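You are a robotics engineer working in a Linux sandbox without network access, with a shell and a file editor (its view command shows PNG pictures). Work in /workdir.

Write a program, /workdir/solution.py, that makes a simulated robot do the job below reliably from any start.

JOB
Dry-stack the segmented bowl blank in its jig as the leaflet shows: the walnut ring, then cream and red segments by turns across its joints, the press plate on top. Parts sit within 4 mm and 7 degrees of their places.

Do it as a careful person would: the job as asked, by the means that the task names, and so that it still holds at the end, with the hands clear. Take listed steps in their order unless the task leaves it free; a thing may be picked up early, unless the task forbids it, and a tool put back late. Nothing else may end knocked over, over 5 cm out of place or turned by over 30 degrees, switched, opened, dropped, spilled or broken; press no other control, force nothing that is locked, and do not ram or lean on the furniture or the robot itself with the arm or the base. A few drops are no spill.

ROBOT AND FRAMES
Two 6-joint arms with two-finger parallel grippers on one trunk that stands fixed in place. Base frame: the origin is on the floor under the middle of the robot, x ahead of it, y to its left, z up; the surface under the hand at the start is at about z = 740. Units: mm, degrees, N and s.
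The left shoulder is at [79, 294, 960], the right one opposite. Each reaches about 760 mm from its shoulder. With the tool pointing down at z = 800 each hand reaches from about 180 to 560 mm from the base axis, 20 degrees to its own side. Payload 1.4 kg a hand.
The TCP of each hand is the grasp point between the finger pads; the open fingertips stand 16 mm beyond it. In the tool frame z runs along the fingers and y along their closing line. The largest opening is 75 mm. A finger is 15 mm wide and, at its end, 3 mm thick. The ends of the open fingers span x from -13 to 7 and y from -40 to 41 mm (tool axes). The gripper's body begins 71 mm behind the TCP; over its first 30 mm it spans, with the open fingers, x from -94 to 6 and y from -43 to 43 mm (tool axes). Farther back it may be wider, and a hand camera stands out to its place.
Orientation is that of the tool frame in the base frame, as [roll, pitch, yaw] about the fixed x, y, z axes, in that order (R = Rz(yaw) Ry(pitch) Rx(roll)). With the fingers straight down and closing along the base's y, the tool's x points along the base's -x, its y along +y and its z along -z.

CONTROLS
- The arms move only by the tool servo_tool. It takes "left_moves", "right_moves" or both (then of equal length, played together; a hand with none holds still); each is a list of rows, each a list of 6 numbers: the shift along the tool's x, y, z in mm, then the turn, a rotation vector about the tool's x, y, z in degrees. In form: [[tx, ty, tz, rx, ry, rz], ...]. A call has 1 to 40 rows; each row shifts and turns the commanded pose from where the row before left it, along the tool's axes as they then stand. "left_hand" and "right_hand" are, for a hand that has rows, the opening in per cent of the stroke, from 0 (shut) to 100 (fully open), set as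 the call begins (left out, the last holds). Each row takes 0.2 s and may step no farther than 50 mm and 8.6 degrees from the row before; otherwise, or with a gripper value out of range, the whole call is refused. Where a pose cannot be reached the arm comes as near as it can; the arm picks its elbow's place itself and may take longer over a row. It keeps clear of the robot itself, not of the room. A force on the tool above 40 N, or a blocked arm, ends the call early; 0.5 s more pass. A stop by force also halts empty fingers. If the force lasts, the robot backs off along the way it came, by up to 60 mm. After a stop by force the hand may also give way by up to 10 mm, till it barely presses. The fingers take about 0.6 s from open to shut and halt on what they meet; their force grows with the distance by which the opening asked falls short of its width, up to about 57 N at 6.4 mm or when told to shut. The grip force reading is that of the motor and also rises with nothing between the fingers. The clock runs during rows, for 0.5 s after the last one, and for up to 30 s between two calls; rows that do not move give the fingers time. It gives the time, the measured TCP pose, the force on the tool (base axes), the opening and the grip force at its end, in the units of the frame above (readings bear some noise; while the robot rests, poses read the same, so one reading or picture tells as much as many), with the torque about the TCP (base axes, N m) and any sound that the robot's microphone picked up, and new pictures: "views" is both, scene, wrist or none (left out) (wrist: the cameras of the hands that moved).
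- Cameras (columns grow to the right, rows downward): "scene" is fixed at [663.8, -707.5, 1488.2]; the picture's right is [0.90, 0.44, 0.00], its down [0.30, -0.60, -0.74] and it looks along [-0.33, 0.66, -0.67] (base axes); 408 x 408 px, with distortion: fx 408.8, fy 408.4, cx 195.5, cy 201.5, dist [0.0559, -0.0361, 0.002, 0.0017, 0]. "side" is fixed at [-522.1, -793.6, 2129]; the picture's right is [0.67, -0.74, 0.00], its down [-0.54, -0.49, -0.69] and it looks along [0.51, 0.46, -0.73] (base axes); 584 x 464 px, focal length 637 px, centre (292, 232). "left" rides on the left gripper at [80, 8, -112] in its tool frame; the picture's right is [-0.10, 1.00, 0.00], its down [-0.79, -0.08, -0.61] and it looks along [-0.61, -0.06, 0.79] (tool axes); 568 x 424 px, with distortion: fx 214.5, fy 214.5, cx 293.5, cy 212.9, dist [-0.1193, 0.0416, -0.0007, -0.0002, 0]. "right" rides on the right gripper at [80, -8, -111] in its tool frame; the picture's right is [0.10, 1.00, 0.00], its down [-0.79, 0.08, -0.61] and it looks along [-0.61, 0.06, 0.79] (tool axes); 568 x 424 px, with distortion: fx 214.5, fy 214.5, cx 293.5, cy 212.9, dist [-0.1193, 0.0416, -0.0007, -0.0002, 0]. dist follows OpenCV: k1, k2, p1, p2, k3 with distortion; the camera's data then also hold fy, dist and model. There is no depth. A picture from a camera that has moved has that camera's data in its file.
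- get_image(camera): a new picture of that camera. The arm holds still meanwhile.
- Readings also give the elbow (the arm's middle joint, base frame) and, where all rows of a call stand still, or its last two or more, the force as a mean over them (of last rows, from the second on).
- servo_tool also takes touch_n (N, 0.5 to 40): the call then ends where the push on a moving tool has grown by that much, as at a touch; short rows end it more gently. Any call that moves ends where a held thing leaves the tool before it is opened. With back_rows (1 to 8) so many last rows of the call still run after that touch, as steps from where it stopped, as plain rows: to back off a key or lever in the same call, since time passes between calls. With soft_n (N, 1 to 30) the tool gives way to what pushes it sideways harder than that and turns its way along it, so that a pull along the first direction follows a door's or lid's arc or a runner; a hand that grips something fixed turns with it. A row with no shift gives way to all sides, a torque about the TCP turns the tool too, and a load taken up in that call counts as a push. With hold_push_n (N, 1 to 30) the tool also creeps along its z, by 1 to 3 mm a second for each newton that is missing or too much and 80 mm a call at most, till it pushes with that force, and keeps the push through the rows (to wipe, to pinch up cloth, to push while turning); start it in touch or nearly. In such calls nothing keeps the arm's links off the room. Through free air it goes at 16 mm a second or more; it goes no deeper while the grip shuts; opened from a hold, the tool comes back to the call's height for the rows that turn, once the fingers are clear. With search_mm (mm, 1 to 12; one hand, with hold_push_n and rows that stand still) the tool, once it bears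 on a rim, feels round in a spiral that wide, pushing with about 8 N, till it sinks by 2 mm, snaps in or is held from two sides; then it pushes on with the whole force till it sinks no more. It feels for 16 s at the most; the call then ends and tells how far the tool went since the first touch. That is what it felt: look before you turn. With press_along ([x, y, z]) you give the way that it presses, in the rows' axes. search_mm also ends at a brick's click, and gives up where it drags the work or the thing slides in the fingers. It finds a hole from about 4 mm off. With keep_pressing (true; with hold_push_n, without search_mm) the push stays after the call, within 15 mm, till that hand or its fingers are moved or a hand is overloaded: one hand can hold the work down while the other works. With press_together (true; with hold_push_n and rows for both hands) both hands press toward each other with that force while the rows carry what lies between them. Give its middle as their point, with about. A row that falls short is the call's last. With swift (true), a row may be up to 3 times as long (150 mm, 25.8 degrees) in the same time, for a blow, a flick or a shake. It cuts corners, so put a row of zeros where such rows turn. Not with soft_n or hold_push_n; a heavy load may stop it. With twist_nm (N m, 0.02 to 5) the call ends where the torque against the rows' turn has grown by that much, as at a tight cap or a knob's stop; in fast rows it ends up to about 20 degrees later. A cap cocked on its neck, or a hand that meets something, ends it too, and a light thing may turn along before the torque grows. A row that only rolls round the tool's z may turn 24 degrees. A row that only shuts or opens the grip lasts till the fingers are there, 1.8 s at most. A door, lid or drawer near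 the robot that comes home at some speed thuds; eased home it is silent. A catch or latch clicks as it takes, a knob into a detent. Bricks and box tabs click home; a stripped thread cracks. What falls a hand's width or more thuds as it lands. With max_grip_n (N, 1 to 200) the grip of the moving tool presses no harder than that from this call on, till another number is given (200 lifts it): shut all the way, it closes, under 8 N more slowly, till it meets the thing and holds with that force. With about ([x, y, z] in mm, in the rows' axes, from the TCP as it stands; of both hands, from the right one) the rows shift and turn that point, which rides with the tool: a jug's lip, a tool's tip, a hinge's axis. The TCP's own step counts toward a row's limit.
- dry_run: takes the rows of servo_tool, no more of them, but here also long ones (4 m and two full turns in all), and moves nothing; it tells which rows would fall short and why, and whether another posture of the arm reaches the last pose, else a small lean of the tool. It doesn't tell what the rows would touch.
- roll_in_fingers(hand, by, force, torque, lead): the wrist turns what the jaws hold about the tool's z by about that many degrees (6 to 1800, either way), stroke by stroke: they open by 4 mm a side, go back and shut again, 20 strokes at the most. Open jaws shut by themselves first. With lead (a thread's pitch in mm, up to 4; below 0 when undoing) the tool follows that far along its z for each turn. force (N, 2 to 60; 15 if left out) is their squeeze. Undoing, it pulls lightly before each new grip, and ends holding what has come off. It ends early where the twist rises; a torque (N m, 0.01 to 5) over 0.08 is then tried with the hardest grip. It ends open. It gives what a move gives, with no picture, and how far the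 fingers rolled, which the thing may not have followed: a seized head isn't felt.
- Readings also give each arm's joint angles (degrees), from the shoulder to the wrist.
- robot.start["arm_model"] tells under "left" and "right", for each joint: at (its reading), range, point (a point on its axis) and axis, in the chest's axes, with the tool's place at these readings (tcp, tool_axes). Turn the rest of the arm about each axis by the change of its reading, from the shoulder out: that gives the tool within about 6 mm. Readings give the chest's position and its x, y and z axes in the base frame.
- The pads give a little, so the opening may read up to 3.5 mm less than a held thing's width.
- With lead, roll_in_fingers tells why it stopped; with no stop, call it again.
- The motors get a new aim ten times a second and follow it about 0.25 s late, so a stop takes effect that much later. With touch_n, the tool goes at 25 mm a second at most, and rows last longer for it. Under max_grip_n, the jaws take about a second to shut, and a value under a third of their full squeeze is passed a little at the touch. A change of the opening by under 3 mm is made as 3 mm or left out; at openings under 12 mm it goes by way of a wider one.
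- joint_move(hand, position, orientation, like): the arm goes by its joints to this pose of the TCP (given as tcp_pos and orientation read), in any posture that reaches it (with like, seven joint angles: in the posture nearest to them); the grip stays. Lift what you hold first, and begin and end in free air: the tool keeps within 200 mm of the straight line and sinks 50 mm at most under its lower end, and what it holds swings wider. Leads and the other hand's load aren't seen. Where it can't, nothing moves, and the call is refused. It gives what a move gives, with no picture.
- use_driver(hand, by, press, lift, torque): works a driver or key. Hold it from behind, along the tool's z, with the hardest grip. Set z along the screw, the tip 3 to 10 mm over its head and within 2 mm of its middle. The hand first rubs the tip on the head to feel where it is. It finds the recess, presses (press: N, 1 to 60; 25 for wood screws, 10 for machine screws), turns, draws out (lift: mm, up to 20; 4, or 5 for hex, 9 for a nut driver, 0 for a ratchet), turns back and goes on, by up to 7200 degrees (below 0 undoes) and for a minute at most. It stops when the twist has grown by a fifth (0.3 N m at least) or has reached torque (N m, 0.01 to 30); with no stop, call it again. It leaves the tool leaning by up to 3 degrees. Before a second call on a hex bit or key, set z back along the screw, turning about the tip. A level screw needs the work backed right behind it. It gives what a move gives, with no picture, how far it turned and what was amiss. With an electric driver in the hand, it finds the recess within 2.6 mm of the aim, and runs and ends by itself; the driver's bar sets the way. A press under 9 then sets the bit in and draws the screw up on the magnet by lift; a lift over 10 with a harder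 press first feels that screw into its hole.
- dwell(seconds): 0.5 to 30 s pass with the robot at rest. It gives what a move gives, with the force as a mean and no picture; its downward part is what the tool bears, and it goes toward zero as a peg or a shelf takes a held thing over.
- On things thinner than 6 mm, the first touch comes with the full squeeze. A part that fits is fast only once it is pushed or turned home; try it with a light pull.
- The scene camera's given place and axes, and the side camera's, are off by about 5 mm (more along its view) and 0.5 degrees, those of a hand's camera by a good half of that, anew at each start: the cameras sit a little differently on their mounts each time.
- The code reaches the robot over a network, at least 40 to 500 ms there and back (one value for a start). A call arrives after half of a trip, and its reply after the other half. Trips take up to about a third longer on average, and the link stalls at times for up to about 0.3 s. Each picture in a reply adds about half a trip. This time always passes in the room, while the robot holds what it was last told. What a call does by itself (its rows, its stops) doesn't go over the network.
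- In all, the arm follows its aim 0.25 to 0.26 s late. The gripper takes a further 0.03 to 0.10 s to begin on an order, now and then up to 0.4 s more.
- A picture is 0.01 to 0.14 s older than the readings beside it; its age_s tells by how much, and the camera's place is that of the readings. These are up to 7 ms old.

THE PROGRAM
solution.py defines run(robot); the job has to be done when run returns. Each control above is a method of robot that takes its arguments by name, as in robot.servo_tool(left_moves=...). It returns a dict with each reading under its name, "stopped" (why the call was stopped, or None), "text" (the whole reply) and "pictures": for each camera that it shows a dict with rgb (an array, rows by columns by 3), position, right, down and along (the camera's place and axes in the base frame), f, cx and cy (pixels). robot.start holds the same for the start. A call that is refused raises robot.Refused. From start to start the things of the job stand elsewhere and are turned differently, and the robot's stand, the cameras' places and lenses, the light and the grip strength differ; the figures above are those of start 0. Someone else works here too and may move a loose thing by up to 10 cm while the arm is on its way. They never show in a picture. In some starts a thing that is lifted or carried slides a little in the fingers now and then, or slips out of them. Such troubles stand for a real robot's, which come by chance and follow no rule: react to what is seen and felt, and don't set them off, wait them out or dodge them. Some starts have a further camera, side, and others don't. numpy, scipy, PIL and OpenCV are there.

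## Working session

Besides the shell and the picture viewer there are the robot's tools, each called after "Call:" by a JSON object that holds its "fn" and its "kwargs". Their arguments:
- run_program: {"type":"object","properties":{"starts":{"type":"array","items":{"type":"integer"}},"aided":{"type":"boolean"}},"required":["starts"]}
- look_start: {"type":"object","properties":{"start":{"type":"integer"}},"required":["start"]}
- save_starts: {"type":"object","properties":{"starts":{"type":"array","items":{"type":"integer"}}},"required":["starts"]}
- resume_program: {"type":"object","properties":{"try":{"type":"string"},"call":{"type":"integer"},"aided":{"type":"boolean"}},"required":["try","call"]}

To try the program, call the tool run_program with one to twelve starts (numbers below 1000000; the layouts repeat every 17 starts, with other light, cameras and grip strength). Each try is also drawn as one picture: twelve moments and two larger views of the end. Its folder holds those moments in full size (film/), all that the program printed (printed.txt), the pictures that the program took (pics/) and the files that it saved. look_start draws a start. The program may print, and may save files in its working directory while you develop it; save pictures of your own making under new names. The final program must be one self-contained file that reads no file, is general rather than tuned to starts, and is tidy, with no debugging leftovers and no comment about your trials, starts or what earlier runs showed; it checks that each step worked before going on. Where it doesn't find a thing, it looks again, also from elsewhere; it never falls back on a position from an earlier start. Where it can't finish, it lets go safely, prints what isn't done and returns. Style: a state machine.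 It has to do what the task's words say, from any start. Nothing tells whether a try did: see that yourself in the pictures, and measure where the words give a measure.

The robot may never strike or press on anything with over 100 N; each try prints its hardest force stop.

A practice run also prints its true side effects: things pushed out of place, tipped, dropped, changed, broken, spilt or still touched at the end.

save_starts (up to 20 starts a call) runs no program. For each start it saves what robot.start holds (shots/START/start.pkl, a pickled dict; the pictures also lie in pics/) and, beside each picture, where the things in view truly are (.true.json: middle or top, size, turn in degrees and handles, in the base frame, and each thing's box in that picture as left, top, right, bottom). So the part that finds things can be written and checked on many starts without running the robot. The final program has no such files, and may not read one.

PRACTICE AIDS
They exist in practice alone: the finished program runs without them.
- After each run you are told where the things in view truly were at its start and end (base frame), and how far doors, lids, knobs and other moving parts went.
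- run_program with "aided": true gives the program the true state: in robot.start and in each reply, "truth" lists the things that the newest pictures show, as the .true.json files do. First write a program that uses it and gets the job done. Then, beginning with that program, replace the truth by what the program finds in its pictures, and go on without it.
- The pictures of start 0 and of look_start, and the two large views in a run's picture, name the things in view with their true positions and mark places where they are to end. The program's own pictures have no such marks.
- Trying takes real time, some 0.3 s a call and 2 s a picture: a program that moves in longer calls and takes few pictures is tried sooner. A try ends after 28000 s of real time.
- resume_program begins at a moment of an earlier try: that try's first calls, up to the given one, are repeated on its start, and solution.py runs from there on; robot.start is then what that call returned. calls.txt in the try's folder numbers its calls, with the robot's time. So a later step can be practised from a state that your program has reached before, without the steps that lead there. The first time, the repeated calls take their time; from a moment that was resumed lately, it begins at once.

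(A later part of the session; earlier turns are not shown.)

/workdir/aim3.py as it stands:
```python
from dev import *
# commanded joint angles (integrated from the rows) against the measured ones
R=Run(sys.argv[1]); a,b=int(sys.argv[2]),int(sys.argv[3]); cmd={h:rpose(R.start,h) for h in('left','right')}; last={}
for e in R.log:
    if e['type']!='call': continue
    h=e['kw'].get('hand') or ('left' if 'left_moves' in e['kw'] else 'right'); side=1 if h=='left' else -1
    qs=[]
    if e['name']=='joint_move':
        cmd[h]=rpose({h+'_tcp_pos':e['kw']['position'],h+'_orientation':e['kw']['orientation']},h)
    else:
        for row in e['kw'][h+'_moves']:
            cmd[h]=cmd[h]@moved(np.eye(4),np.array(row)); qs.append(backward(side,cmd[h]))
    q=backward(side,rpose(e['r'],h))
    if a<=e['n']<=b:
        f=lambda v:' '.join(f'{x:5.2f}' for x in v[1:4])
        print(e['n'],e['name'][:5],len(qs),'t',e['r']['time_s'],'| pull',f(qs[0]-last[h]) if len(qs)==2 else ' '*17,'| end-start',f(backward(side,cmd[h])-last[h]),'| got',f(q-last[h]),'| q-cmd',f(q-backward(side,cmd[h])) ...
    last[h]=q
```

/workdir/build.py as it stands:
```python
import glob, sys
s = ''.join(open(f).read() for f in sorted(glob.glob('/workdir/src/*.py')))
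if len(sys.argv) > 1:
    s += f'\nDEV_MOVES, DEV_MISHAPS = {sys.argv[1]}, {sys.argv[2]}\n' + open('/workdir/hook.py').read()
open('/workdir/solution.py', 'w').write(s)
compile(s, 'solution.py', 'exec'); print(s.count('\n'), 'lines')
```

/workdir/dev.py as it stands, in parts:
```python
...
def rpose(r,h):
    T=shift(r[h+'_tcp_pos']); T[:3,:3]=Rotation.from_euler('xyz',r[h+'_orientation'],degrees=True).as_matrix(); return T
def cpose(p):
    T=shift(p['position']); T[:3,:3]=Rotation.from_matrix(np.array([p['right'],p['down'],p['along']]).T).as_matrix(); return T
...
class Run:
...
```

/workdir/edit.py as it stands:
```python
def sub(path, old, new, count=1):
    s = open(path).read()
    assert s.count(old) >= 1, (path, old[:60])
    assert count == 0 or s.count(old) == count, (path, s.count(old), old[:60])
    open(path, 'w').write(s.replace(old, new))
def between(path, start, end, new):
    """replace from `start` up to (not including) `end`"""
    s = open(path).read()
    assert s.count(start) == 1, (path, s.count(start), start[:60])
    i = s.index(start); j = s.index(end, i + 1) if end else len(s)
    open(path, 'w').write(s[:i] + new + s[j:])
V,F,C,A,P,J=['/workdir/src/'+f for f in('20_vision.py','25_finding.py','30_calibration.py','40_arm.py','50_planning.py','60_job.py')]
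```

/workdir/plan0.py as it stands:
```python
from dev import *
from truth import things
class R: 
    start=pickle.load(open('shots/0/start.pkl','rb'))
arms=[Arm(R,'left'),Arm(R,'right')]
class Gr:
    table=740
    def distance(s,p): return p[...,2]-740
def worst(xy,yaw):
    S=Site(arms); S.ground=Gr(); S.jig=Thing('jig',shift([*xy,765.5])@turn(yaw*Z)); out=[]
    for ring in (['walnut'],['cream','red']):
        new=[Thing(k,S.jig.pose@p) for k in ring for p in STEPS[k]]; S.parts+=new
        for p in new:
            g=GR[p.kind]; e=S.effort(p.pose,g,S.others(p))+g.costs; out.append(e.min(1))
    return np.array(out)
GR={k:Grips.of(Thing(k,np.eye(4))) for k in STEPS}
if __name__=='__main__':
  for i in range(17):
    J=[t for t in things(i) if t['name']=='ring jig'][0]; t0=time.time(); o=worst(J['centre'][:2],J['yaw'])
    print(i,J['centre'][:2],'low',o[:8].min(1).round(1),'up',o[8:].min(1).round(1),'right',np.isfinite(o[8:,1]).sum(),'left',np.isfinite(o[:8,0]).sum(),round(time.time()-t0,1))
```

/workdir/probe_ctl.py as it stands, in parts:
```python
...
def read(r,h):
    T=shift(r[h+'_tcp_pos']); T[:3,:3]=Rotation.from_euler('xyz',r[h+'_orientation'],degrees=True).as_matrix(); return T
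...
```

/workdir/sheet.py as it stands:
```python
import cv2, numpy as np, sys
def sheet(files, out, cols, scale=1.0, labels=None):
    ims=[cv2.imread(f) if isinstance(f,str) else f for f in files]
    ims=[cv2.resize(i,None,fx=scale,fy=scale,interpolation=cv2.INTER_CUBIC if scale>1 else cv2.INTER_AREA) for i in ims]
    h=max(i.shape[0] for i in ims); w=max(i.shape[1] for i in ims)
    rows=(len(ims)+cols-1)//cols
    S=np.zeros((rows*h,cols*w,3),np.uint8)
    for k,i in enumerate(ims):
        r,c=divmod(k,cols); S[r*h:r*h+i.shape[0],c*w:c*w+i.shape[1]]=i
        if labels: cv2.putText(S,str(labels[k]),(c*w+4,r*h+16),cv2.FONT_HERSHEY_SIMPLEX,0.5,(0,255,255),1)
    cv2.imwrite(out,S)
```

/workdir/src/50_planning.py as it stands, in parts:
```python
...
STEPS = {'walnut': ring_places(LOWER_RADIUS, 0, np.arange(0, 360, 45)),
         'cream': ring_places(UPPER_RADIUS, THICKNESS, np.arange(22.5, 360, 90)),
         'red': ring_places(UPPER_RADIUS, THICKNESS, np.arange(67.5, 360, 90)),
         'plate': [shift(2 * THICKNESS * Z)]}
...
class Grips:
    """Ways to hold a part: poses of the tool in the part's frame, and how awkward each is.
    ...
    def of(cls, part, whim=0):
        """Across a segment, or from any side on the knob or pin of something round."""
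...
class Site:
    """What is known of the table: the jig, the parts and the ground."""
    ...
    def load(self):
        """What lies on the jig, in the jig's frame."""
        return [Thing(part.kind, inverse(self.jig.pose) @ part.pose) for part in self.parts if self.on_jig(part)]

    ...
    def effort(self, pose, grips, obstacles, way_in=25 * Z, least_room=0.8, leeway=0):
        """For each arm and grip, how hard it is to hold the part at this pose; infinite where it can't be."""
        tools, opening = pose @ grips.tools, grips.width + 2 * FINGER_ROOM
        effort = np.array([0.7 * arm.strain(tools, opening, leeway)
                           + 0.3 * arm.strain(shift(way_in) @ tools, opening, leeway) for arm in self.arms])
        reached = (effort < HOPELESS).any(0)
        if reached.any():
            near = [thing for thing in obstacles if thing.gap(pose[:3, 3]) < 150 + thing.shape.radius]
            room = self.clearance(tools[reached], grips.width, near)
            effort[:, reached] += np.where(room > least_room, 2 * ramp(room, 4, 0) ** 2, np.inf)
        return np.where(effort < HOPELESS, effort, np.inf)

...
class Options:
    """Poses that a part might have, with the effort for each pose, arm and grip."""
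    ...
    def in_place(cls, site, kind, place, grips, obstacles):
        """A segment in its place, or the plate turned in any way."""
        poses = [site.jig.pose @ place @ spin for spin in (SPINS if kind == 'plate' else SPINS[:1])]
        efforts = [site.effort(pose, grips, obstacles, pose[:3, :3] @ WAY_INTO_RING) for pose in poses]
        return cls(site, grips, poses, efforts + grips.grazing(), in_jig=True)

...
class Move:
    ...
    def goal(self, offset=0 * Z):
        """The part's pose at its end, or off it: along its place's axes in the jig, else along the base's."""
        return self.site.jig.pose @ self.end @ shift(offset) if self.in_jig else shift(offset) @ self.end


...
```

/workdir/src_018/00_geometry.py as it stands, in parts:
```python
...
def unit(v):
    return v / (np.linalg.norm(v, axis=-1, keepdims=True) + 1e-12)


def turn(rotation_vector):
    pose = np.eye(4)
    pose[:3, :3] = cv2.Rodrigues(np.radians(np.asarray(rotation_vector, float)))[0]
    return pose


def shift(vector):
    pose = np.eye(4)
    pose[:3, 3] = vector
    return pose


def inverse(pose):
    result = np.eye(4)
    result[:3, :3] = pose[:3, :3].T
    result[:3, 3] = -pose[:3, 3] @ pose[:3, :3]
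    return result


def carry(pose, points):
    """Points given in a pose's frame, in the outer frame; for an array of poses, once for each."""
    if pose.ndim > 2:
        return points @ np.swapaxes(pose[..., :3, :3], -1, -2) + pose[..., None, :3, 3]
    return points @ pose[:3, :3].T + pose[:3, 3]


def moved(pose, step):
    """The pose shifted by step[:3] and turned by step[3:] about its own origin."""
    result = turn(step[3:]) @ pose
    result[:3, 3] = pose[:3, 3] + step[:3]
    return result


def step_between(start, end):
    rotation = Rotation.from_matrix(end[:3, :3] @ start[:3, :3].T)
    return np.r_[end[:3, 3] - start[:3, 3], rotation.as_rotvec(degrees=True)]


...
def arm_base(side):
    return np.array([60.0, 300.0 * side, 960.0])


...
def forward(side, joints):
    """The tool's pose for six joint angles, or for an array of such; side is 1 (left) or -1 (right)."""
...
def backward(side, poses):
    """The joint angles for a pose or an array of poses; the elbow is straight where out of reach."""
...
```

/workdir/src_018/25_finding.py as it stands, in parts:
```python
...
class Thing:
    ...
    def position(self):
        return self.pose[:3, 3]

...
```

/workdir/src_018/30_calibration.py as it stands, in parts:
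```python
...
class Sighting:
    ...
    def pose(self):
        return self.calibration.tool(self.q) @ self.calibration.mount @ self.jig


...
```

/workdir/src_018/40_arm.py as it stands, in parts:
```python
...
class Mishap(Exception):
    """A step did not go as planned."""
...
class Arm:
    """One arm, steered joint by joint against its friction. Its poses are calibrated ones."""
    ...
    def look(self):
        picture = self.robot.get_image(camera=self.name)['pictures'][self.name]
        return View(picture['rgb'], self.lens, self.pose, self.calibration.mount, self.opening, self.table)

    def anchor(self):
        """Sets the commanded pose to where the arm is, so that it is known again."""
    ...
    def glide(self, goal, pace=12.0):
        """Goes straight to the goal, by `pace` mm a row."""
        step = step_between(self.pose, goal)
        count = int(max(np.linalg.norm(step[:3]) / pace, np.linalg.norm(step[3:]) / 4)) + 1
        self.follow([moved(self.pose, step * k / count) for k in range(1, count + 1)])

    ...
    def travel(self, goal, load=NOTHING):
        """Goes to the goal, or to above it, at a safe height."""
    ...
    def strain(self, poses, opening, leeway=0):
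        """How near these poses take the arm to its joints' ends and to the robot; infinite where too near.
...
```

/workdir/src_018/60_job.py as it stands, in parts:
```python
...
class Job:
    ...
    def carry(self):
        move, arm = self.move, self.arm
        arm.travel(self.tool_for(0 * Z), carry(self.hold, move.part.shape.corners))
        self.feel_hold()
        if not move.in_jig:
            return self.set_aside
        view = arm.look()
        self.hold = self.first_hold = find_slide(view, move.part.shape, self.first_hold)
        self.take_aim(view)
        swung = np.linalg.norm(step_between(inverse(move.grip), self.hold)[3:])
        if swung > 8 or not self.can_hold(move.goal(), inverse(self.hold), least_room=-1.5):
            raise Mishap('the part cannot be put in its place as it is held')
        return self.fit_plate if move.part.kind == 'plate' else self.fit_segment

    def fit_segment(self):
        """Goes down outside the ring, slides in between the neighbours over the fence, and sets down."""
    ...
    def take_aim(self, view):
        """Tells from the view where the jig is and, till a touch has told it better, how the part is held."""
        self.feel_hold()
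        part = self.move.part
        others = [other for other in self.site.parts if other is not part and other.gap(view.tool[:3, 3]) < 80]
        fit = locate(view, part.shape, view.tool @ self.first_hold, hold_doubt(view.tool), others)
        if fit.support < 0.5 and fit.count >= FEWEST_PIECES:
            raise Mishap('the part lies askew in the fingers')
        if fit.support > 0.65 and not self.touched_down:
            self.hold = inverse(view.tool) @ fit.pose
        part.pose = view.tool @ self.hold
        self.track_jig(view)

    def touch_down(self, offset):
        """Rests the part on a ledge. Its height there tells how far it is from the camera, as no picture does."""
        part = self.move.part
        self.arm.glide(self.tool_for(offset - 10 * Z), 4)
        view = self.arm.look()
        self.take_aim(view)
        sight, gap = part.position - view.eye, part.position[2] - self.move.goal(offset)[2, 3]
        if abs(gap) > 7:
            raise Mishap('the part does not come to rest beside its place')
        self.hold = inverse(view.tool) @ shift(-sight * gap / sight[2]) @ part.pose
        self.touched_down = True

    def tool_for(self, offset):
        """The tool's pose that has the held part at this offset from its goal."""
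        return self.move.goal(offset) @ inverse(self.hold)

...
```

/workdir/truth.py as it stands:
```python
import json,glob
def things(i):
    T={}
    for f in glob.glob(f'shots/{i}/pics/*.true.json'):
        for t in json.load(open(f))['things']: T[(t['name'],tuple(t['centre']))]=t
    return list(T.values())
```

```bash
cd /workdir && cat > crp0.py <<'E'
from dev import *
import json,re
rows=[]
for name in sys.argv[1:]:
    R=Run(name); fs=sorted((f for f in glob.glob(f'runs/{name}/pics/*.json') if not f.split('/')[-1].startswith('000') and 'true' not in f),key=lambda f:int(f.split('/')[-1].split('_')[0]))
    if len(fs)!=len(R.views): print(name,'count',len(fs),len(R.views)); continue
    calls={e['n']:e for e in R.log if e['type']=='call'}
    D=[]
    for f,e in zip(fs,R.views):
        p=json.load(open(f)); c=R.cal[e['arm']]; T=cpose(p)@inverse(c.given_mount)
        q=backward(c.side,T); d=step_between(forward(c.side,e['q']),T)
        prev=calls.get(e['n']-1); k=len(prev['kw'].get(e['arm']+'_moves',[])) if prev else -1
        D.append((e['n'],e['state'],k,d,q-e['q'],e['q'],p['age_s']))
    m=np.array([np.linalg.norm(d[3][:3]) for d in D])
    print(name,'median %.2f p90 %.2f max %.1f  n>1: %d'%(np.median(m),np.percentile(m,90),m.max(),(m>1).sum()))
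    for d in sorted(D,key=lambda d:-np.linalg.norm(d[3][:3]))[:4]: print('    ',d[0],d[1],'rows',d[2],d[3][:3].round(1),'dq',d[4].round(2),'q2',d[5][2].round(),'age',d[6])
E
python crp0.py 018_start14 018_start27 018_start33 018_start26 018_start2
```

```text
018_start14 median 0.39 p90 0.84 max 1.6  n>1: 12
     18 calibrate rows 37 [-1.5 -0.2  0.3] dq [ 0.13 -0.19  0.26  0.06  0.01  0.13] q2 55.0 age 0.023
     314 fit_segment rows 10 [-0.8  0.5 -1.3] dq [-0.01 -0.31  0.92 -0.48  0.01 -0.05] q2 29.0 age 0.044
     876 approach rows 0 [-1.2 -0.8 -0.3] dq [-0.28 -0.12  0.16 -0.04  0.17 -0.28] q2 136.0 age 0.02
     378 fit_segment rows 11 [ 0.9 -0.6  0.9] dq [ 0.02 -0.06 -0.11 -0.11 -0.01 -0.06] q2 32.0 age 0.025
018_start27 median 0.48 p90 0.95 max 1.5  n>1: 28
     44 survey rows 25 [-0.3  0.4 -1.4] dq [-0.   -0.11  0.53 -0.34  0.04  0.02] q2 43.0 age 0.043
     1084 verify rows 10 [-0.9  1.2  0.1] dq [ 0.16  0.11 -0.23  0.16 -0.02  0.24] q2 75.0 age 0.017
     1063 fit_segment rows 11 [-1.1  0.9  0.2] dq [ 0.18  0.02 -0.08  0.1  -0.02  0.23] q2 88.0 age 0.048
     1214 fit_segment rows 2 [-0.3  1.3  0. ] dq [ 0.12  0.18 -0.36  0.14 -0.01  0.18] q2 66.0 age 0.042
018_start33 median 0.51 p90 1.06 max 4.5  n>1: 33
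     45 survey rows 24 [-1.2  0.6 -4.3] dq [ 0.01  0.14  0.69 -0.3  -0.01  0.05] q2 38.0 age 0.137
     810 verify rows 14 [ 0.6  1.3 -0. ] dq [ 0.09  0.2  -0.25 -0.06  0.09  0.07] q2 96.0 age 0.111
     744 verify rows 1 [ 0.8  1.1 -0.1] dq [ 0.07  0.22 -0.26 -0.07  0.12  0.06] q2 97.0 age 0.112
     923 verify rows 13 [ 0.6  1.1 -0.1] dq [ 0.09  0.19 -0.2  -0.1   0.11  0.07] q2 97.0 age 0.113
018_start26 median 0.48 p90 0.88 max 1.5  n>1: 11
     549 inspect rows 6 [-0.5 -1.4 -0. ] dq [-0.06 -0.42  0.76 -0.25 -0.12 -0.16] q2 52.0 age 0.019
     19 calibrate rows 1 [-0.1 -1.5 -0. ] dq [-0.11 -0.43  0.74 -0.28 -0.11 -0.15] q2 54.0 age 0.037
     516 fit_segment rows 11 [-0.4 -1.4 -0.1] dq [-0.06 -0.38  0.71 -0.34 -0.12 -0.13] q2 70.0 age 0.036
     532 fit_segment rows 2 [-0.4 -1.4  0.1] dq [-0.06 -0.36  0.64 -0.26 -0.1  -0.09] q2 66.0 age 0.016
018_start2 median 0.38 p90 0.76 max 1.4  n>1: 12
     603 fit_segment rows 11 [-1.   0.9  0.2] dq [ 0.16  0.21 -0.45  0.4  -0.01  0.12] q2 66.0 age 0.035
     20 calibrate rows 11 [-0.2  1.4  0.2] dq [ 0.06  0.52 -1.05  0.64 -0.1   0.05] q2 52.0 age 0.032
     698 inspect rows 8 [-0.7  1.2 -0. ] dq [ 0.17  0.29 -0.49  0.41 -0.    0.11] q2 81.0 age 0.037
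     600 carry rows 15 [-0.7  1.2  0.2] dq [ 0.14  0.5  -0.99  0.71  0.01  0.13] q2 54.0 age 0.031
```

```bash
cd /workdir && cat > crp1.py <<'E'
from dev import *
import json,re
for name in sys.argv[1:]:
    R=Run(name); fs=sorted((f for f in glob.glob(f'runs/{name}/pics/*.json') if not f.split('/')[-1].startswith('000') and 'true' not in f),key=lambda f:int(f.split('/')[-1].split('_')[0]))
    calls={e['n']:e for e in R.log if e['type']=='call'}
    for h in('left','right'):
        c=R.cal[h]; D=[];I=[]
        for f,e in zip(fs,R.views):
            if e['arm']!=h: continue
            p=json.load(open(f)); T=cpose(p)@inverse(c.given_mount)
            D.append(step_between(np.eye(4),inverse(forward(c.side,e['q']))@T)); prev=calls.get(e['n']-1)
            I.append((e['n'],e['state'],len(prev['kw'].get(h+'_moves',[])) if prev else -1,e['q'][2].round(),p['age_s']))
        D=np.array(D); med=np.median(D,0); E=D-med; m=np.linalg.norm(E[:,:3],axis=1)
        print(name,h,len(D),'median',med,'mad',1.48*np.median(abs(E),0))
        for k in np.argsort(-m)[:2]: print('      ',I[k],E[k])
E
python crp1.py 018_start14 018_start27 018_start33 018_start26 018_start2
```

```text
018_start14 left 140 median [-0.12 -0.13  0.04  0.03  0.02  0.01] mad [0.27 0.19 0.16 0.04 0.04 0.04]
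       (314, 'fit_segment', 10, np.float64(29.0), 0.044) [ 0.13  1.03  1.26 -0.16 -0.02  0.03]
       (378, 'fit_segment', 11, np.float64(32.0), 0.025) [ 0.18 -0.88 -1.02  0.25 -0.03  0.05]
018_start14 right 52 median [-0.42  0.15 -0.1  -0.06 -0.   -0.04] mad [0.31 0.55 0.15 0.05 0.03 0.03]
       (18, 'calibrate', 37, np.float64(55.0), 0.023) [-0.72  0.91 -0.23 -0.07 -0.    0.04]
       (876, 'approach', 0, np.float64(136.0), 0.02) [-1.08 -0.07  0.04 -0.05 -0.08  0.02]
018_start27 left 188 median [-0.15  0.21 -0.19 -0.03 -0.05 -0.01] mad [0.23 0.21 0.18 0.04 0.05 0.04]
       (44, 'survey', 25, np.float64(43.0), 0.043) [ 0.89 -0.09  1.49 -0.01  0.13 -0.01]
       (1424, 'survey', 11, np.float64(65.0), 0.041) [ 0.94 -0.32 -0.26  0.04  0.12  0.02]
018_start27 right 124 median [-0.43  0.13 -0.13  0.03 -0.04  0.04] mad [0.53 0.25 0.2  0.04 0.04 0.03]
       (1084, 'verify', 10, np.float64(75.0), 0.017) [-1.04 -0.07  0.09 -0.08 -0.01  0.05]
       (615, 'approach', 0, np.float64(102.0), 0.034) [ 0.3  -0.95 -0.    0.03 -0.06  0.02]
018_start33 left 112 median [-0.12 -0.21  0.07  0.06  0.05 -0.02] mad [0.19 0.18 0.2  0.04 0.06 0.04]
       (45, 'survey', 24, np.float64(38.0), 0.137) [ 2.43 -0.03  3.76 -0.02  0.48 -0.03]
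       (1109, 'inspect', 7, np.float64(61.0), 0.116) [-0.91  0.11 -0.3   0.07 -0.   -0.08]
018_start33 right 153 median [-0.33 -0.16  0.25  0.08  0.03 -0.02] mad [0.55 0.28 0.2  0.06 0.06 0.04]
       (655, 'approach', 0, np.float64(27.0), 0.123) [ 1.27 -0.45  0.27 -0.1   0.07 -0.04]
       (716, 'fit_segment', 12, np.float64(61.0), 0.138) [ 1.18 -0.22  0.09 -0.07  0.08  0.02]
018_start26 left 129 median [-0.05  0.31 -0.08 -0.02 -0.03  0.01] mad [0.25 0.26 0.15 0.05 0.06 0.04]
       (111, 'fit_segment', 2, np.float64(133.0), 0.032) [-0.66  0.54  0.1  -0.04  0.07 -0.21]
       (496, 'verify', 25, np.float64(132.0), 0.031) [-0.47  0.64 -0.03 -0.   -0.1  -0.04]
018_start26 right 38 median [ 0.2   0.12  0.    0.   -0.03 -0.05] mad [0.53 0.44 0.18 0.06 0.05 0.04]
       (554, 'approach', 0, np.float64(104.0), 0.041) [-1.13  0.71 -0.19  0.01 -0.02 -0.03]
       (19, 'calibrate', 1, np.float64(54.0), 0.037) [ 0.23  1.28 -0.03 -0.01 -0.08  0.01]
018_start2 left 150 median [-0.   -0.18  0.09 -0.05 -0.02  0.01] mad [0.17 0.2  0.16 0.05 0.06 0.04]
       (580, 'inspect', 7, np.float64(93.0), 0.034) [ 0.07 -0.64 -0.12  0.01 -0.02 -0.01]
       (781, 'verify', 1, np.float64(117.0), 0.051) [-0.57  0.18  0.04 -0.06 -0.04 -0.  ]
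018_start2 right 27 median [-0.74 -0.41  0.09 -0.09 -0.04 -0.02] mad [0.52 0.41 0.2  0.09 0.06 0.03]
       (28, 'calibrate', 10, np.float64(56.0), 0.045) [ 0.94 -0.07 -0.5   0.08 -0.04 -0.01]
       (592, 'approach', 0, np.float64(103.0), 0.023) [ 0.87 -0.57  0.08  0.03 -0.09 -0.03]
```

```bash
cd /workdir && cat > far0.py <<'E'
from dev import *
import re
# per placing: plan cost, least elbow angle while fitting, calls used, outcome, final aim error
for name in sys.argv[1:]:
    R=Run(name); plans={int(m[1]):m for m in re.finditer(r'\[(\d+) \S+ \S+\] plan (\w+) .* (left|right) cost (\S+) lean (\d+) -> jig',open(f'runs/{name}/printed.txt').read())}
    S=[e for e in R.log if e['type']=='state']
    for k,e in enumerate(S):
        if e['name']!='fit_segment': continue
        a,b=S[k-1]['n'],e['n']; m=plans[max(n for n in plans if n<=a)]; h=m[3]
        q=np.array([backward(R.cal[h].side,rpose(c['r'],h)) for c in R.log if c['type']=='call' and a<c['n']<=b])
        ok=S[k+1]['name']=='release'
        if q[:,2].min()<48 or not ok: print(name,a,m[2],h,'cost',m[4],'lean',m[5],'q2 min %.0f end %.0f'%(q[:,2].min(),q[-1,2]),'calls',b-a,'' if ok else 'FAILED')
E
python far0.py $(ls runs | grep '^01[78]')
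```

```text
017_start10 577 walnut left cost 3.1 lean 10 q2 min 47 end 56 calls 16 
017_start10 668 walnut left cost 3.9 lean 10 q2 min 37 end 50 calls 23 
017_start10 761 walnut left cost 4.4 lean 10 q2 min 30 end 44 calls 52 
017_start13 301 walnut left cost 2.3 lean 0 q2 min 44 end 57 calls 27 
017_start13 601 red right cost 2.5 lean 10 q2 min 41 end 41 calls 30 FAILED
017_start13 721 red right cost 4.1 lean 10 q2 min 44 end 44 calls 25 
017_start13 938 red left cost 2.0 lean 0 q2 min 45 end 58 calls 23 
017_start16 534 walnut left cost 3.2 lean 10 q2 min 45 end 54 calls 28 
017_start16 632 walnut left cost 3.1 lean 0 q2 min 35 end 48 calls 27 
017_start16 952 cream right cost 3.1 lean 10 q2 min 39 end 42 calls 30 FAILED
017_start16 1116 cream right cost 3.2 lean 10 q2 min 40 end 40 calls 35 
017_start16 1793 red left cost 3.0 lean 10 q2 min 43 end 54 calls 30 
018_start14 169 walnut left cost 2.5 lean 0 q2 min 46 end 48 calls 22 
018_start14 237 walnut left cost 3.2 lean 10 q2 min 48 end 54 calls 26 
018_start14 279 walnut left cost 3.7 lean 10 q2 min 47 end 55 calls 15 
018_start14 310 walnut left cost 5.9 lean 0 q2 min 18 end 23 calls 20 FAILED
018_start14 375 walnut left cost 4.7 lean 0 q2 min 29 end 46 calls 31 
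018_start14 571 cream left cost 1.4 lean 10 q2 min 47 end 50 calls 3 FAILED
018_start14 619 cream left cost 1.8 lean 10 q2 min 48 end 58 calls 20 
018_start14 736 cream left cost 2.8 lean 10 q2 min 44 end 57 calls 20 
018_start26 563 red right cost 3.1 lean 10 q2 min 43 end 46 calls 22 
018_start27 320 walnut left cost 2.3 lean 0 q2 min 57 end 57 calls 13 FAILED
018_start27 425 walnut left cost 2.9 lean 0 q2 min 24 end 24 calls 8 FAILED
018_start27 478 walnut left cost 2.2 lean 0 q2 min 46 end 55 calls 27 
018_start27 903 cream left cost 1.8 lean 0 q2 min 47 end 58 calls 20 
018_start33 205 walnut left cost 2.4 lean 0 q2 min 47 end 50 calls 16 
018_start33 280 walnut left cost 3.2 lean 10 q2 min 44 end 53 calls 25 
018_start33 321 walnut left cost 4.7 lean 10 q2 min 25 end 28 calls 8 FAILED
018_start33 376 walnut left cost 4.1 lean 10 q2 min 26 end 28 calls 8 FAILED
018_start6 698 red right cost 3.3 lean 10 q2 min 40 end 45 calls 12 
018_start7 508 cream left cost 1.4 lean 0 q2 min 48 end 55 calls 15 
018_start7 694 red right cost 3.3 lean 10 q2 min 34 end 37 calls 64 
018_start7 834 cream left cost 2.4 lean 0 q2 min 45 end 53 calls 18 
```

```bash
cd /workdir && python an1.py 018_start27 422 434; python aim3.py 018_start27 422 434; python an1.py 018_start33 319 330; python aim3.py 018_start33 319 330
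```

```text
422 carry 9 [  51.6 -200.9   71.7   11.4   34.8  172. ] dq [-0.2 -9.7 -5.  14.4  0.1 -0.2] Fz 0 
423 carry 40 [-0.9 -0.2 66.4  0.2  0.2 -1.9] dq [-12.3  37.1 -67.3  10.5 -14.5 167.8] Fz 1 
424 carry 5 [-0.4  2.1 65.6  0.4  0.1  0. ] dq [ 0.1 -0.   0.3 -0.4 -0.1  2. ] Fz -1 
   take_ [-3.2  0.4 67.1  0.8  1.1  0. ] true [-2.1  1.  68.5 -0. ] q [36. 58. 46. 73. 89. 58.]
426 fit_s 7 [-0.  11.5 16.6 -0.4 -0.4  0.1] dq [ 0.7  8.  -3.7 -2.5 -0.7  0.8] Fz -1 
427 fit_s 2 [-4.  14.7 26.4  0.4  0.1  0.1] dq [-0.2 -0.1 -2.2  1.3  0.  -0.2] Fz 1 
428 fit_s 2 [-3.6 16.9 31.2  1.  -0.2  0.2] dq [-0.  -0.1 -0.9  0.6 -0.6 -0. ] Fz -1 
429 fit_s 2 [-2.1 13.8 22.7 -0.6 -1.2 -0.2] dq [-0.   2.9 -3.5  2.6 -0.  -0.3] Fz -2 
430 fit_s 2 [-4.4 18.1 33.3 -0.1 -0.3 -0.5] dq [ 0.2  0.8 -4.1  2.4  0.5 -0.1] Fz 1 
431 fit_s 2 [-1.9 14.6 21.4 -1.7 -1.3 -0.5] dq [ 0.   2.8 -2.6  1.8 -0.1 -0. ] Fz 0 
432 fit_s 2 [-4.6 17.7 34.1 -0.7 -0.8 -0.8] dq [-0.1 -0.1 -2.9  1.8 -0.  -0.4] Fz 3 
433 fit_s 2 [-4.6 18.6 32.6 -0.7 -1.  -0.8] dq [ 0.   1.2 -2.1  1.  -0.2  0. ] Fz 1 
434 carry 6 [-56.4 133.2  95.7  -0.4  -0.5 -36.9] dq [-0.  -8.   7.1  0.1  0.  -0. ] Fz 2 
422 servo 9 t 1055.3 | pull                   | end-start -9.50 -4.84 13.95 | got -9.66 -5.05 14.44 | q-cmd -0.16 -0.21  0.49 F [ 1.  0. -0.]
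423 servo 40 t 1064.6 | pull                   | end-start 35.94 -66.02  9.60 | got 37.14 -67.26 10.51 | q-cmd  1.20 -1.24  0.91 F [ 5. -5.  1.]
424 servo 5 t 1066.6 | pull                   | end-start -0.18  0.57 -0.44 | got -0.04  0.25 -0.36 | q-cmd  0.14 -0.31  0.08 F [ 0.  0. -1.]
426 servo 7 t 1070.0 | pull                   | end-start  6.77 -3.10 -2.73 | got  8.00 -3.68 -2.47 | q-cmd  1.23 -0.58  0.26 F [ 6. -5. -1.]
427 servo 2 t 1071.5 | pull -4.18 -0.20  1.39 | end-start -0.78 -0.20  0.29 | got -0.06 -2.21  1.33 | q-cmd  0.72 -2.01  1.04 F [ 5. -3.  1.]
428 servo 2 t 1073.0 | pull -0.16  3.41  0.00 | end-start -0.16  0.73  0.00 | got -0.05 -0.94  0.64 | q-cmd  0.11 -1.67  0.64 F [-9.  5. -1.]
429 servo 2 t 1074.6 | pull  4.25 -0.20  1.95 | end-start  0.93 -0.20  0.58 | got  2.87 -3.54  2.57 | q-cmd  1.94 -3.34  1.99 F [-8.  5. -2.]
430 servo 2 t 1076.2 | pull -0.16 -0.20  1.30 | end-start -0.16 -0.20  0.39 | got  0.76 -4.08  2.42 | q-cmd  0.92 -3.88  2.03 F [ 2. -1.  1.]
431 servo 2 t 1077.7 | pull  3.23  4.04  0.00 | end-start  0.57  0.94  0.00 | got  2.79 -2.63  1.78 | q-cmd  2.22 -3.57  1.78 F [ 2. -2.  0.]
432 servo 2 t 1079.1 | pull -0.16 -0.20  1.51 | end-start -0.16 -0.20  0.47 | got -0.07 -2.89  1.80 | q-cmd  0.09 -2.69  1.33 F [-3.  2.  3.]
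433 servo 2 t 1080.6 | pull  3.48  3.70  0.00 | end-start  0.72  0.80  0.00 | got  1.24 -2.10  0.97 | q-cmd  0.52 -2.90  0.97 F [-7.  4.  1.]
434 servo 6 t 1083.3 | pull                   | end-start -7.92  7.99 -0.43 | got -7.96  7.13  0.12 | q-cmd -0.05 -0.86  0.55 F [ 4. -3.  2.]
319 carry 8 [-359.4 -281.8   66.8   -0.4    0.1 -147.4] dq [ 0.1 -6.8 -4.9 11.4 -0.1  0.1] Fz 0 
320 carry 39 [-0.5  0.7 64.2 -0.   0.2 -0.1] dq [ 42.2  40.1 -69.8  31.4 -20.3 189.6] Fz 1 
   take_ [-1.1 -0.6 63.7  0.3  0.   0.2] true [-2.3 -0.7 64.5  1. ] q [37. 64. 37. 76. 79. 85.]
322 fit_s 7 [-0.9 14.8 25.3  0.5  0.   0.1] dq [ 0.   8.8 -8.6 -0.4 -0.  -0.1] Fz -1 
323 fit_s 2 [-2.1 14.6 26.1  0.5 -0.  -0. ] dq [-0.1 -0.3  0.5 -0.2 -0.  -0.2] Fz 0 
324 fit_s 2 [-1.4 10.1 13.9 -1.4 -0.5 -0. ] dq [-0.1  3.  -3.   2.  -0.5 -0.1] Fz -1 
325 fit_s 2 [-1.1 12.8 19.3 -0.6 -0.6 -0.2] dq [ 0.  -0.1 -1.   0.3 -0.1 -0.1] Fz -1 
326 fit_s 2 [-1.2  8.2 14.2 -1.6 -0.8 -0.1] dq [-0.1 -0.7  2.6 -0.9 -0.2 -0.1] Fz -1 
327 fit_s 2 [-0.7 13.1 27.9  0.3 -0.2 -0.3] dq [ 0.2 -2.2  1.1 -0.8  0.6  0.1] Fz 1 
328 fit_s 2 [-0.9  8.  14.2 -1.4 -0.2 -0.3] dq [-0.   1.6 -0.   0.2 -0.   0. ] Fz -1 
329 fit_s 2 [-0.9 10.6 16.  -0.9 -0.3 -0.2] dq [-0.   0.1 -0.5 -0.1 -0.1 -0. ] Fz -1 
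330 carry 8 [  41.5 -165.2   88.8   -0.8    1.1 -157.8] dq [ 0.  -6.8  3.   3.8  0.   0. ] Fz 0 
319 servo 8 t 608.7 | pull                   | end-start -6.82 -4.98 11.44 | got -6.81 -4.85 11.39 | q-cmd  0.01  0.13 -0.05 F [-2.  1.  0.]
320 servo 39 t 617.2 | pull                   | end-start 39.49 -68.80 30.61 | got 40.12 -69.83 31.43 | q-cmd  0.63 -1.03  0.83 F [ 4. -2.  1.]
322 servo 7 t 619.6 | pull                   | end-start  7.91 -6.65 -1.35 | got  8.78 -8.60 -0.35 | q-cmd  0.87 -1.96  1.00 F [-8.  6. -1.]
323 servo 2 t 620.6 | pull -0.16  2.62 -0.00 | end-start -0.16  0.47 -0.00 | got -0.33  0.48 -0.21 | q-cmd -0.17  0.01 -0.21 F [-8.  6.  0.]
324 servo 2 t 621.7 | pull  3.00 -0.20  0.93 | end-start  0.36 -0.20  0.25 | got  2.96 -3.02  2.01 | q-cmd  2.61 -2.82  1.76 F [ 4. -3. -1.]
325 servo 2 t 622.7 | pull -4.79 -0.20 -0.00 | end-start -1.00 -0.20 -0.00 | got -0.11 -0.99  0.35 | q-cmd  0.88 -0.79  0.35 F [ 7. -5. -1.]
326 servo 2 t 623.8 | pull -3.48 -0.20  1.02 | end-start -0.43 -0.20  0.28 | got -0.69  2.62 -0.91 | q-cmd -0.26  2.82 -1.19 F [ 2. -1. -1.]
327 servo 2 t 625.1 | pull -4.82 -0.20 -2.15 | end-start -1.10 -0.20 -0.35 | got -2.18  1.06 -0.84 | q-cmd -1.08  1.26 -0.49 F [-0. -1.  1.]
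328 servo 2 t 626.4 | pull  3.12 -0.20 -1.40 | end-start  0.50 -0.20 -0.14 | got  1.58 -0.01  0.20 | q-cmd  1.08  0.19  0.34 F [ 7. -5. -1.]
329 servo 2 t 627.4 | pull -4.42 -0.20 -2.14 | end-start -1.01 -0.20 -0.34 | got  0.05 -0.51 -0.13 | q-cmd  1.07 -0.31  0.22 F [ 7. -5. -1.]
330 servo 8 t 630.2 | pull                   | end-start -7.41  3.53  3.53 | got -6.81  2.98  3.83 | q-cmd  0.60 -0.55  0.30 F [ 2. -2. -0.]
```

```bash
cd /workdir && cat > aim4.py <<'E'
from dev import *
# offset of the resting arm from the believed command, by phase
out={}
for name in sys.argv[1:]:
    R=Run(name); cmd={h:rpose(R.start,h) for h in('left','right')}; cur=[]; mine={'grip':[], 'fit_segment':[]}
    for e in R.log:
        if e['type']=='state':
            if e['name'] in mine and len(cur)>=2: mine[e['name']].append(np.mean(cur,0))
            cur=[]
        if e['type']!='call': continue
        h=e['kw'].get('hand') or ('left' if 'left_moves' in e['kw'] else 'right'); side=1 if h=='left' else -1
        if e['name']=='joint_move':
            cmd[h]=rpose({h+'_tcp_pos':e['kw']['position'],h+'_orientation':e['kw']['orientation']},h); continue
        for row in e['kw'][h+'_moves']: cmd[h]=cmd[h]@moved(np.eye(4),np.array(row))
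        if len(e['kw'][h+'_moves'])==2:
            T=rpose(e['r'],h); d=step_between(forward(side,backward(side,cmd[h])+Arm.SAG),T); r=unit((T[:3,3]-arm_base(side))*[1,1,0])
            cur.append([d[:3]@r,d[:3]@np.cross(Z,r),d[2]])
    print(name,*[f"{k[:4]} n={len(v)} mean {np.mean(v,0).round(1)} sd {np.std(v,0).round(1)}" for k,v in mine.items() if v])
E
python aim4.py $(ls runs | grep '^01[78]')
```

```text
017_start1 grip n=8 mean [ 0.4 -0.1  0.4] sd [0.5 0.2 0.6] fit_ n=20 mean [0.1 0.  0.1] sd [0.3 0.2 0.4]
017_start10 fit_ n=17 mean [ 0.  0. -0.] sd [0.3 0.2 0.6]
017_start13 grip n=4 mean [ 0.7 -0.   1. ] sd [0.7 0.3 1. ] fit_ n=19 mean [ 0. -0.  0.] sd [0.2 0.2 0.5]
017_start15 grip n=5 mean [-0.3 -0.3  0.5] sd [1.1 0.3 1.1] fit_ n=16 mean [ 0.1 -0.  -0. ] sd [0.3 0.2 0.2]
017_start16 grip n=4 mean [ 0.1 -0.   0.4] sd [1.5 0.1 1.7] fit_ n=18 mean [ 0.2 -0.   0.2] sd [0.2 0.1 0.5]
017_start9 fit_ n=5 mean [ 0.  -0.1  0.3] sd [0.1 0.2 0.6]
018_start14 grip n=1 mean [-0.1 -0.   0.2] sd [0. 0. 0.] fit_ n=18 mean [-0.1  0.  -0.2] sd [0.3 0.3 0.3]
018_start2 grip n=2 mean [0.5 0.3 0.6] sd [0.1 0.2 0.2] fit_ n=19 mean [-0.  -0.1 -0.1] sd [0.3 0.2 0.3]
018_start26 grip n=5 mean [-0.1  0.3  0.3] sd [0.7 0.2 0.4] fit_ n=18 mean [ 0.   0.1 -0. ] sd [0.2 0.5 0.1]
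018_start27 grip n=8 mean [ 0.3 -0.1  0.2] sd [0.5 0.3 0.6] fit_ n=27 mean [0.2 0.  0.2] sd [0.9 0.3 1.3]
018_start3 grip n=3 mean [-0.5  0.1  0. ] sd [0.1 0.3 0.4] fit_ n=16 mean [-0.1  0.  -0.1] sd [0.2 0.2 0.2]
018_start33 grip n=5 mean [-0.   0.   0.1] sd [0.5 0.2 0.8] fit_ n=22 mean [ 0. -0. -0.] sd [0.5 0.2 1.1]
018_start6 grip n=1 mean [0.4 0.3 0.2] sd [0. 0. 0.] fit_ n=18 mean [-0.  -0.1 -0.1] sd [0.3 0.2 0.3]
018_start7 grip n=8 mean [-0.1  0.   0.2] sd [0.7 0.1 0.7] fit_ n=21 mean [ 0.1 -0.1 -0.1] sd [0.3 0.2 0.3]
```

```bash
cd /workdir && python - <<'E'
from dev import *
import re,collections,os
R=Run('018_start27')
for e in R.log:
    if e['type']=='call' and e['n'] in(423,430): print(e['n'],e['r']['text'].replace('\n',' | ')[:1100],'\n')
C=collections.Counter()
for name in sorted(os.listdir('runs')):
    if name[:3] in('017','018'):
        for e in Run(name).log:
            if e['type']=='call':
                for l in e['r']['text'].split('\n'):
                    C[re.sub(r'-?\d+(\.\d+)?','#',l)[:150]]+=1
for k,v in C.most_common(): 
    if v<3000: print(v,k)
E
```

```text
423 time_s: 1064.6 | left_tcp_pos: [428.5, -11.4, 859.2] | left_orientation: [-177.6, 0.6, -159.9] | left_force: [5.1, -5.1, 0.8] | left_torque: [0.1, 0.0, -0.05] | left_gripper_width: 23.2 | left_finger_force: 36.1 | left_joint angles: [35.6, 57.9, 0.0, 46.0, 73.7, 89.1, 55.7] | left_elbow: [257.9, 158.0, 1100.0] | right_tcp_pos: [286.8, -403.4, 978.6] | right_orientation: [179.3, 0.0, 155.8] | right_force: [-0.4, 1.0, 0.3] | right_torque: [0.0, 0.0, -0.03] | right_gripper_width: 0.0 | right_finger_force: 15.9 | right_joint angles: [-24.9, 4.6, 0.0, 100.1, 75.3, 89.3, -0.6] | right_elbow: [96.9, -317.1, 1223.1] | left joints allow a turn about the tool's z of: [180.0, -60.0] | chest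 position: [0.1, 0.0, 960.1] | chest axes: [[1.0, 0.0, 0.0], [0.0, 1.0, 0.0], [0.0, 0.0, 1.0]] 

430 time_s: 1076.2 | left_tcp_pos: [437.5, -29.8, 824.9] | left_orientation: [-178.3, -1.0, -158.5] | left_force: [1.5, -0.8, 0.9] | left_torque: [0.07, -0.01, 0.02] | left_gripper_width: 23.2 | left_finger_force: 36.4 | left_joint angles: [36.3, 69.6, 0.0, 31.4, 78.2, 88.2, 57.8] | left_elbow: [276.0, 142.0, 1052.0] | right_tcp_pos: [286.8, -403.4, 978.5] | right_orientation: [179.3, 0.0, 155.8] | right_force: [-0.2, 0.1, -0.5] | right_torque: [0.0, -0.01, -0.03] | right_gripper_width: 0.0 | right_finger_force: 16.3 | right_joint angles: [-24.9, 4.6, 0.0, 100.1, 75.3, 89.3, -0.6] | right_elbow: [96.9, -317.1, 1223.1] | left joints allow a turn about the tool's z of: [10.0, -60.0] | chest position: [0.1, 0.0, 960.1] | chest axes: [[1.0, 0.0, 0.0], [0.0, 1.0, 0.0], [0.0, 0.0, 1.0]] 

1666 left_mean force: [#, #, #]
1666 right_mean force: [#, #, #]
```

```bash
cd /workdir && cat > aim5.py <<'E'
from dev import *
# motor torque (from the wrench) against q - believed command
def table(name):
    R=Run(name); cmd={h:rpose(R.start,h) for h in('left','right')}; rows=[]
    for e in R.log:
        if e['type']!='call': continue
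        h=e['kw'].get('hand') or ('left' if 'left_moves' in e['kw'] else 'right'); side=1 if h=='left' else -1
        if e['name']=='joint_move':
            cmd[h]=rpose({h+'_tcp_pos':e['kw']['position'],h+'_orientation':e['kw']['orientation']},h); continue
        for row in e['kw'][h+'_moves']: cmd[h]=cmd[h]@moved(np.eye(4),np.array(row))
        q=backward(side,rpose(e['r'],h)); T=forward(side,q)
        J=np.array([step_between(T,forward(side,q+.01*v))/.01 for v in np.eye(6)]).T
        J[:3]*=180/np.pi/1000
        rows.append((e['n'],len(e['kw'][h+'_moves']),h,q,q-backward(side,cmd[h]),J.T@np.r_[e['r'][h+'_force'],e['r'][h+'_torque']],J))
    return rows
if __name__=='__main__':
    rows=table(sys.argv[1]); D=np.array([r[4] for r in rows]); Tq=np.array([r[5] for r in rows])
    K=np.zeros(6)
    for j in range(6):
        k=np.polyfit(D[:,j],Tq[:,j],1); K[j]=k[0]; print(j,k,'resid',np.std(Tq[:,j]-np.polyval(k,D[:,j])),'sd',Tq[:,j].std())
    for a,b in zip(sys.argv[2::2],sys.argv[3::2]):
        for r in rows:
            if int(a)<=r[0]<=int(b): print(r[0],r[1],'q-cmd',r[4],'implied',r[5]/K)
E
python aim5.py 018_start27 418 436
```

```text
0 [0.12 0.  ] resid 0.2641008214471406 sd 0.2644492826801629
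1 [0.08 0.08] resid 0.7229847731396524 sd 0.723601775101896
2 [0.42 0.04] resid 1.1186039987553944 sd 1.1358900202118145
3 [0.11 0.01] resid 0.8485367938592565 sd 0.8523350467967121
4 [0.   0.01] resid 0.09668103137177403 sd 0.09668183267344656
5 [-0.05 -0.01] resid 0.11855557975365555 sd 0.1190271508310853
418 2 q-cmd [-0.36  0.27  0.16 -0.04  0.03 -0.07] implied [-2.73  6.12  2.84  5.5  12.68 -2.04]
419 7 q-cmd [ 0.01  0.17  0.06 -0.05 -0.22 -0.43] implied [-4.7   8.69  3.55  6.36 21.58 -1.57]
420 6 q-cmd [-0.14  0.17  0.04  0.06 -0.14 -0.23] implied [  2.5   -0.43  -0.8   -2.12 -58.7    0.78]
421 7 q-cmd [-0.17 -0.03 -0.01  0.03  0.05 -0.12] implied [-0.25 -0.8   0.09  0.85 40.67  0.75]
422 9 q-cmd [-0.07 -0.16 -0.21  0.49  0.03 -0.08] implied [-0.83  0.54 -0.11 -0.23 46.72  0.43]
423 40 q-cmd [ 0.28  1.2  -1.24  0.91  0.62 -0.85] implied [  2.91 -12.33  -4.44 -14.36 -49.4   -4.42]
424 5 q-cmd [ 0.03  0.14 -0.31  0.08 -0.1   0.07] implied [-0.17  3.91  0.41 -0.06  5.39 -0.36]
426 7 q-cmd [-0.08  1.23 -0.58  0.26 -0.13  0.05] implied [ -0.68  -7.03  -4.37 -17.49 -20.84  -6.6 ]
427 2 q-cmd [-0.21  0.72 -2.01  1.04  0.   -0.13] implied [ -4.57 -12.8   -3.65 -11.21  35.26  -4.96]
428 2 q-cmd [-0.05  0.11 -1.67  0.64 -0.1  -0.02] implied [  6.87  20.69   6.31  20.65 -33.75   6.2 ]
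429 2 q-cmd [-0.01  1.94 -3.34  1.99  0.07 -0.16] implied [ 4.83 23.8   5.98 18.22  2.31  5.27]
430 2 q-cmd [-0.11  0.92 -3.88  2.03 -0.02  0.  ] implied [-1.82 -7.5  -1.34 -3.08 23.89 -1.46]
431 2 q-cmd [ 0.03  2.22 -3.57  1.78  0.1   0.08] implied [-0.14 -5.2  -1.63 -6.22  3.11 -2.43]
432 2 q-cmd [-0.1   0.09 -2.69  1.33  0.05 -0.15] implied [  2.47  -9.64   0.22   7.13 -39.19   1.86]
433 2 q-cmd [ 0.    0.52 -2.9   0.97  0.08  0.  ] implied [  4.56   4.87   3.25  16.63 -32.24   5.31]
434 6 q-cmd [-0.01 -0.05 -0.86  0.55  0.01  0.  ] implied [ -1.83 -18.1   -3.42  -8.39 -26.54  -3.34]
435 18 q-cmd [-0.14  0.16 -0.05 -0.24 -0.11 -0.12] implied [-0.3   5.1   2.29  4.86 32.09  2.12]
436 9 q-cmd [-0.14  0.21  0.35 -0.09 -0.16 -0.05] implied [-1.34  2.92  0.64  1.14 32.77  0.35]
```

```bash
cd /workdir && cat plan6.py | head -40; python - <<'E'
from edit import *
sub(J,'''        self.take_aim(view)
        sight, gap = part.position - view.eye, part.position[2] - self.move.goal(offset)[2, 3]
        if abs(gap) > 7:
            raise Mishap('the part does not come to rest beside its place')
        self.hold = inverse(view.tool) @ shift(-sight * gap / sight[2]) @ part.pose
''','''        self.take_aim(view)
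        held = view.tool @ self.hold
        sight, gap = held[:3, 3] - view.eye, (held - self.move.goal(offset))[2, 3]
        if abs(gap) > 7:
            raise Mishap('the part does not come to rest beside its place')
        self.hold = inverse(view.tool) @ shift(-sight * gap / sight[2]) @ held
''')
sub(J,'''        part = self.move.part
        self.arm.glide(self.tool_for(offset - 10 * Z), 4)
''','''        self.arm.glide(self.tool_for(offset - 10 * Z), 4)
''')
sub(J,'''            return self.set_aside
        view = arm.look()
''','''            return self.set_aside
        view = arm.look()
''')
sub(J,'''        arm.travel(self.tool_for(0 * Z), carry(self.hold, move.part.shape.corners))
''','''        arm.travel(self.tool_for(0 * Z), carry(self.hold, move.part.shape.corners))
        arm.anchor()
''')
sub(P,'''        effort = np.array([0.7 * arm.strain(tools, opening, leeway)
                           + 0.3 * arm.strain(shift(way_in) @ tools, opening, leeway) for arm in self.arms])
''','''        effort = np.max([[arm.strain(shift(way) @ tools, opening, leeway) for arm in self.arms]
                         for way in (0 * Z, way_in)], axis=0)
''')
E
```

```text
from plan0 import *
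class G:
    table=740
    def distance(s,p): return p[...,2]-749
for s in range(17):
    T=things(s); S=Site(arms); S.ground=G()
    j=[t for t in T if t['name']=='ring jig'][0]; S.jig=Thing('jig',tpose(j))
    S.parts=[Thing(KIND[t['name']],tpose(t)) for t in T if t['name']!='ring jig' and t['name'] in KIND]
    out=[]
    for p,t in zip(S.parts,[t for t in T if t['name']!='ring jig' and t['name'] in KIND]):
        if t['tilt']>5: out.append(f"T{t['tilt']}({p.position[0]:.0f},{p.position[1]:.0f})"); continue
        u=Options.as_it_lies(S,p,Grips.of(p)).least
        if u>4:
            r=min(Options.as_it_lies(S,p,g).least for g in Grips.rough(p,0)); out.append(f'({p.position[0]:.0f},{p.position[1]:.0f}):{u:.0f}/{r:.0f}')
    print(s,len(S.parts),'minx',min(p.position[0] for p in S.parts),*out)
```

```bash
cd /workdir && cat plan0.py | head -20; cat > plan7.py <<'E'
from plan0 import *
class G:
    table=740
    def distance(s,p): return p[...,2]-740
# worst slot's least cost (either arm / left arm only) over jig positions; neighbours all present
def worst(x,y,yaw):
    S=Site(arms); S.ground=G(); S.jig=Thing('jig',shift([x,y,765.5])@turn(yaw*Z)); out=[]
    for kinds in (['walnut'],['cream','red']):
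        pl=[(k,p) for k in kinds for p in STEPS[k]]; below=[] if kinds==['walnut'] else [Thing('walnut',S.jig.pose@p) for p in STEPS['walnut']]
        c=[]
        for k,p in pl:
            ob=[S.jig]+below+[Thing(k2,S.jig.pose@p2) for k2,p2 in pl if p2 is not p]
            g=Grips.of(Thing(k,np.eye(4))); keep=np.arange(len(g.costs))%5==0; g=Grips(g.tools[keep],g.costs[keep],g.width,True)
            c.append(Options.in_place(S,k,p,g,ob).least)
        out.append(max(c))
    return out
xs=[260,280,300,340,400,440,460,480,500,520,540,570]
print('    ',*[f'{x:7d}' for x in xs])
for y in (-60,0,30,70,110,150,220):
    print(f'{y:4d}',*['%3.0f/%3.0f'%tuple(np.minimum(np.max([worst(x,y,a) for a in(0,22)],0),99)) for x in xs],flush=True)
E
time python plan7.py
```

```text
from dev import *
from truth import things
class R: 
    start=pickle.load(open('shots/0/start.pkl','rb'))
arms=[Arm(R,'left'),Arm(R,'right')]
class Gr:
    table=740
    def distance(s,p): return p[...,2]-740
def worst(xy,yaw):
    S=Site(arms); S.ground=Gr(); S.jig=Thing('jig',shift([*xy,765.5])@turn(yaw*Z)); out=[]
    for ring in (['walnut'],['cream','red']):
        new=[Thing(k,S.jig.pose@p) for k in ring for p in STEPS[k]]; S.parts+=new
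        for p in new:
            g=GR[p.kind]; e=S.effort(p.pose,g,S.others(p))+g.costs; out.append(e.min(1))
    return np.array(out)
GR={k:Grips.of(Thing(k,np.eye(4))) for k in STEPS}
if __name__=='__main__':
  for i in range(17):
    J=[t for t in things(i) if t['name']=='ring jig'][0]; t0=time.time(); o=worst(J['centre'][:2],J['yaw'])
    print(i,J['centre'][:2],'low',o[:8].min(1).round(1),'up',o[8:].min(1).round(1),'right',np.isfinite(o[8:,1]).sum(),'left',np.isfinite(o[:8,0]).sum(),round(time.time()-t0,1))
         260     280     300     340     400     440     460     480     500     520     540     570
 -60  99/ 99   2/  1   1/  0   1/  0   2/  1   3/  2   6/ 10  12/ 12  17/ 16  25/ 99  99/ 99  99/ 99
   0  99/ 99   2/  1   1/  0   2/  1   3/  3   7/  7  11/ 11  16/ 17  21/ 99  99/ 99  99/ 99  99/ 99
  30  99/ 99   2/  1   1/  0   1/  0   2/  2   5/  5   7/  9  11/ 10  12/ 22  99/ 99  99/ 99  99/ 99
  70  99/ 99   2/  1   1/  0   1/  0   2/  1   3/  2   4/ 10  12/ 15  17/ 16  19/ 99  99/ 99  99/ 99
 110  99/ 99   2/  1   1/  0   1/  0   1/  0   2/  1   3/  2   6/ 17  19/ 22  99/ 99  99/ 99  99/ 99
 150  99/ 99   2/  1   1/  0   1/  0   1/  0   2/  1   2/  1   3/  3   8/ 99  99/ 99  99/ 99  99/ 99
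 220  99/ 99   1/  1   1/  0   1/  0   1/  0   1/  0   2/  1   2/  2   3/  2   6/ 99  99/ 99  99/ 99
real	0m31.878s
user	1m1.102s
sys	0m0.236s
```

```bash
cd /workdir && python build.py 1 8 && grep -n "DEV_MOVES" solution.py | head -2
```

```text
2097 lines
2017:DEV_MOVES, DEV_MISHAPS = 1, 8
2090:    job.MOST_MOVES = DEV_MOVES or job.MOST_MOVES; job.MOST_MISHAPS = DEV_MISHAPS or job.MOST_MISHAPS
```

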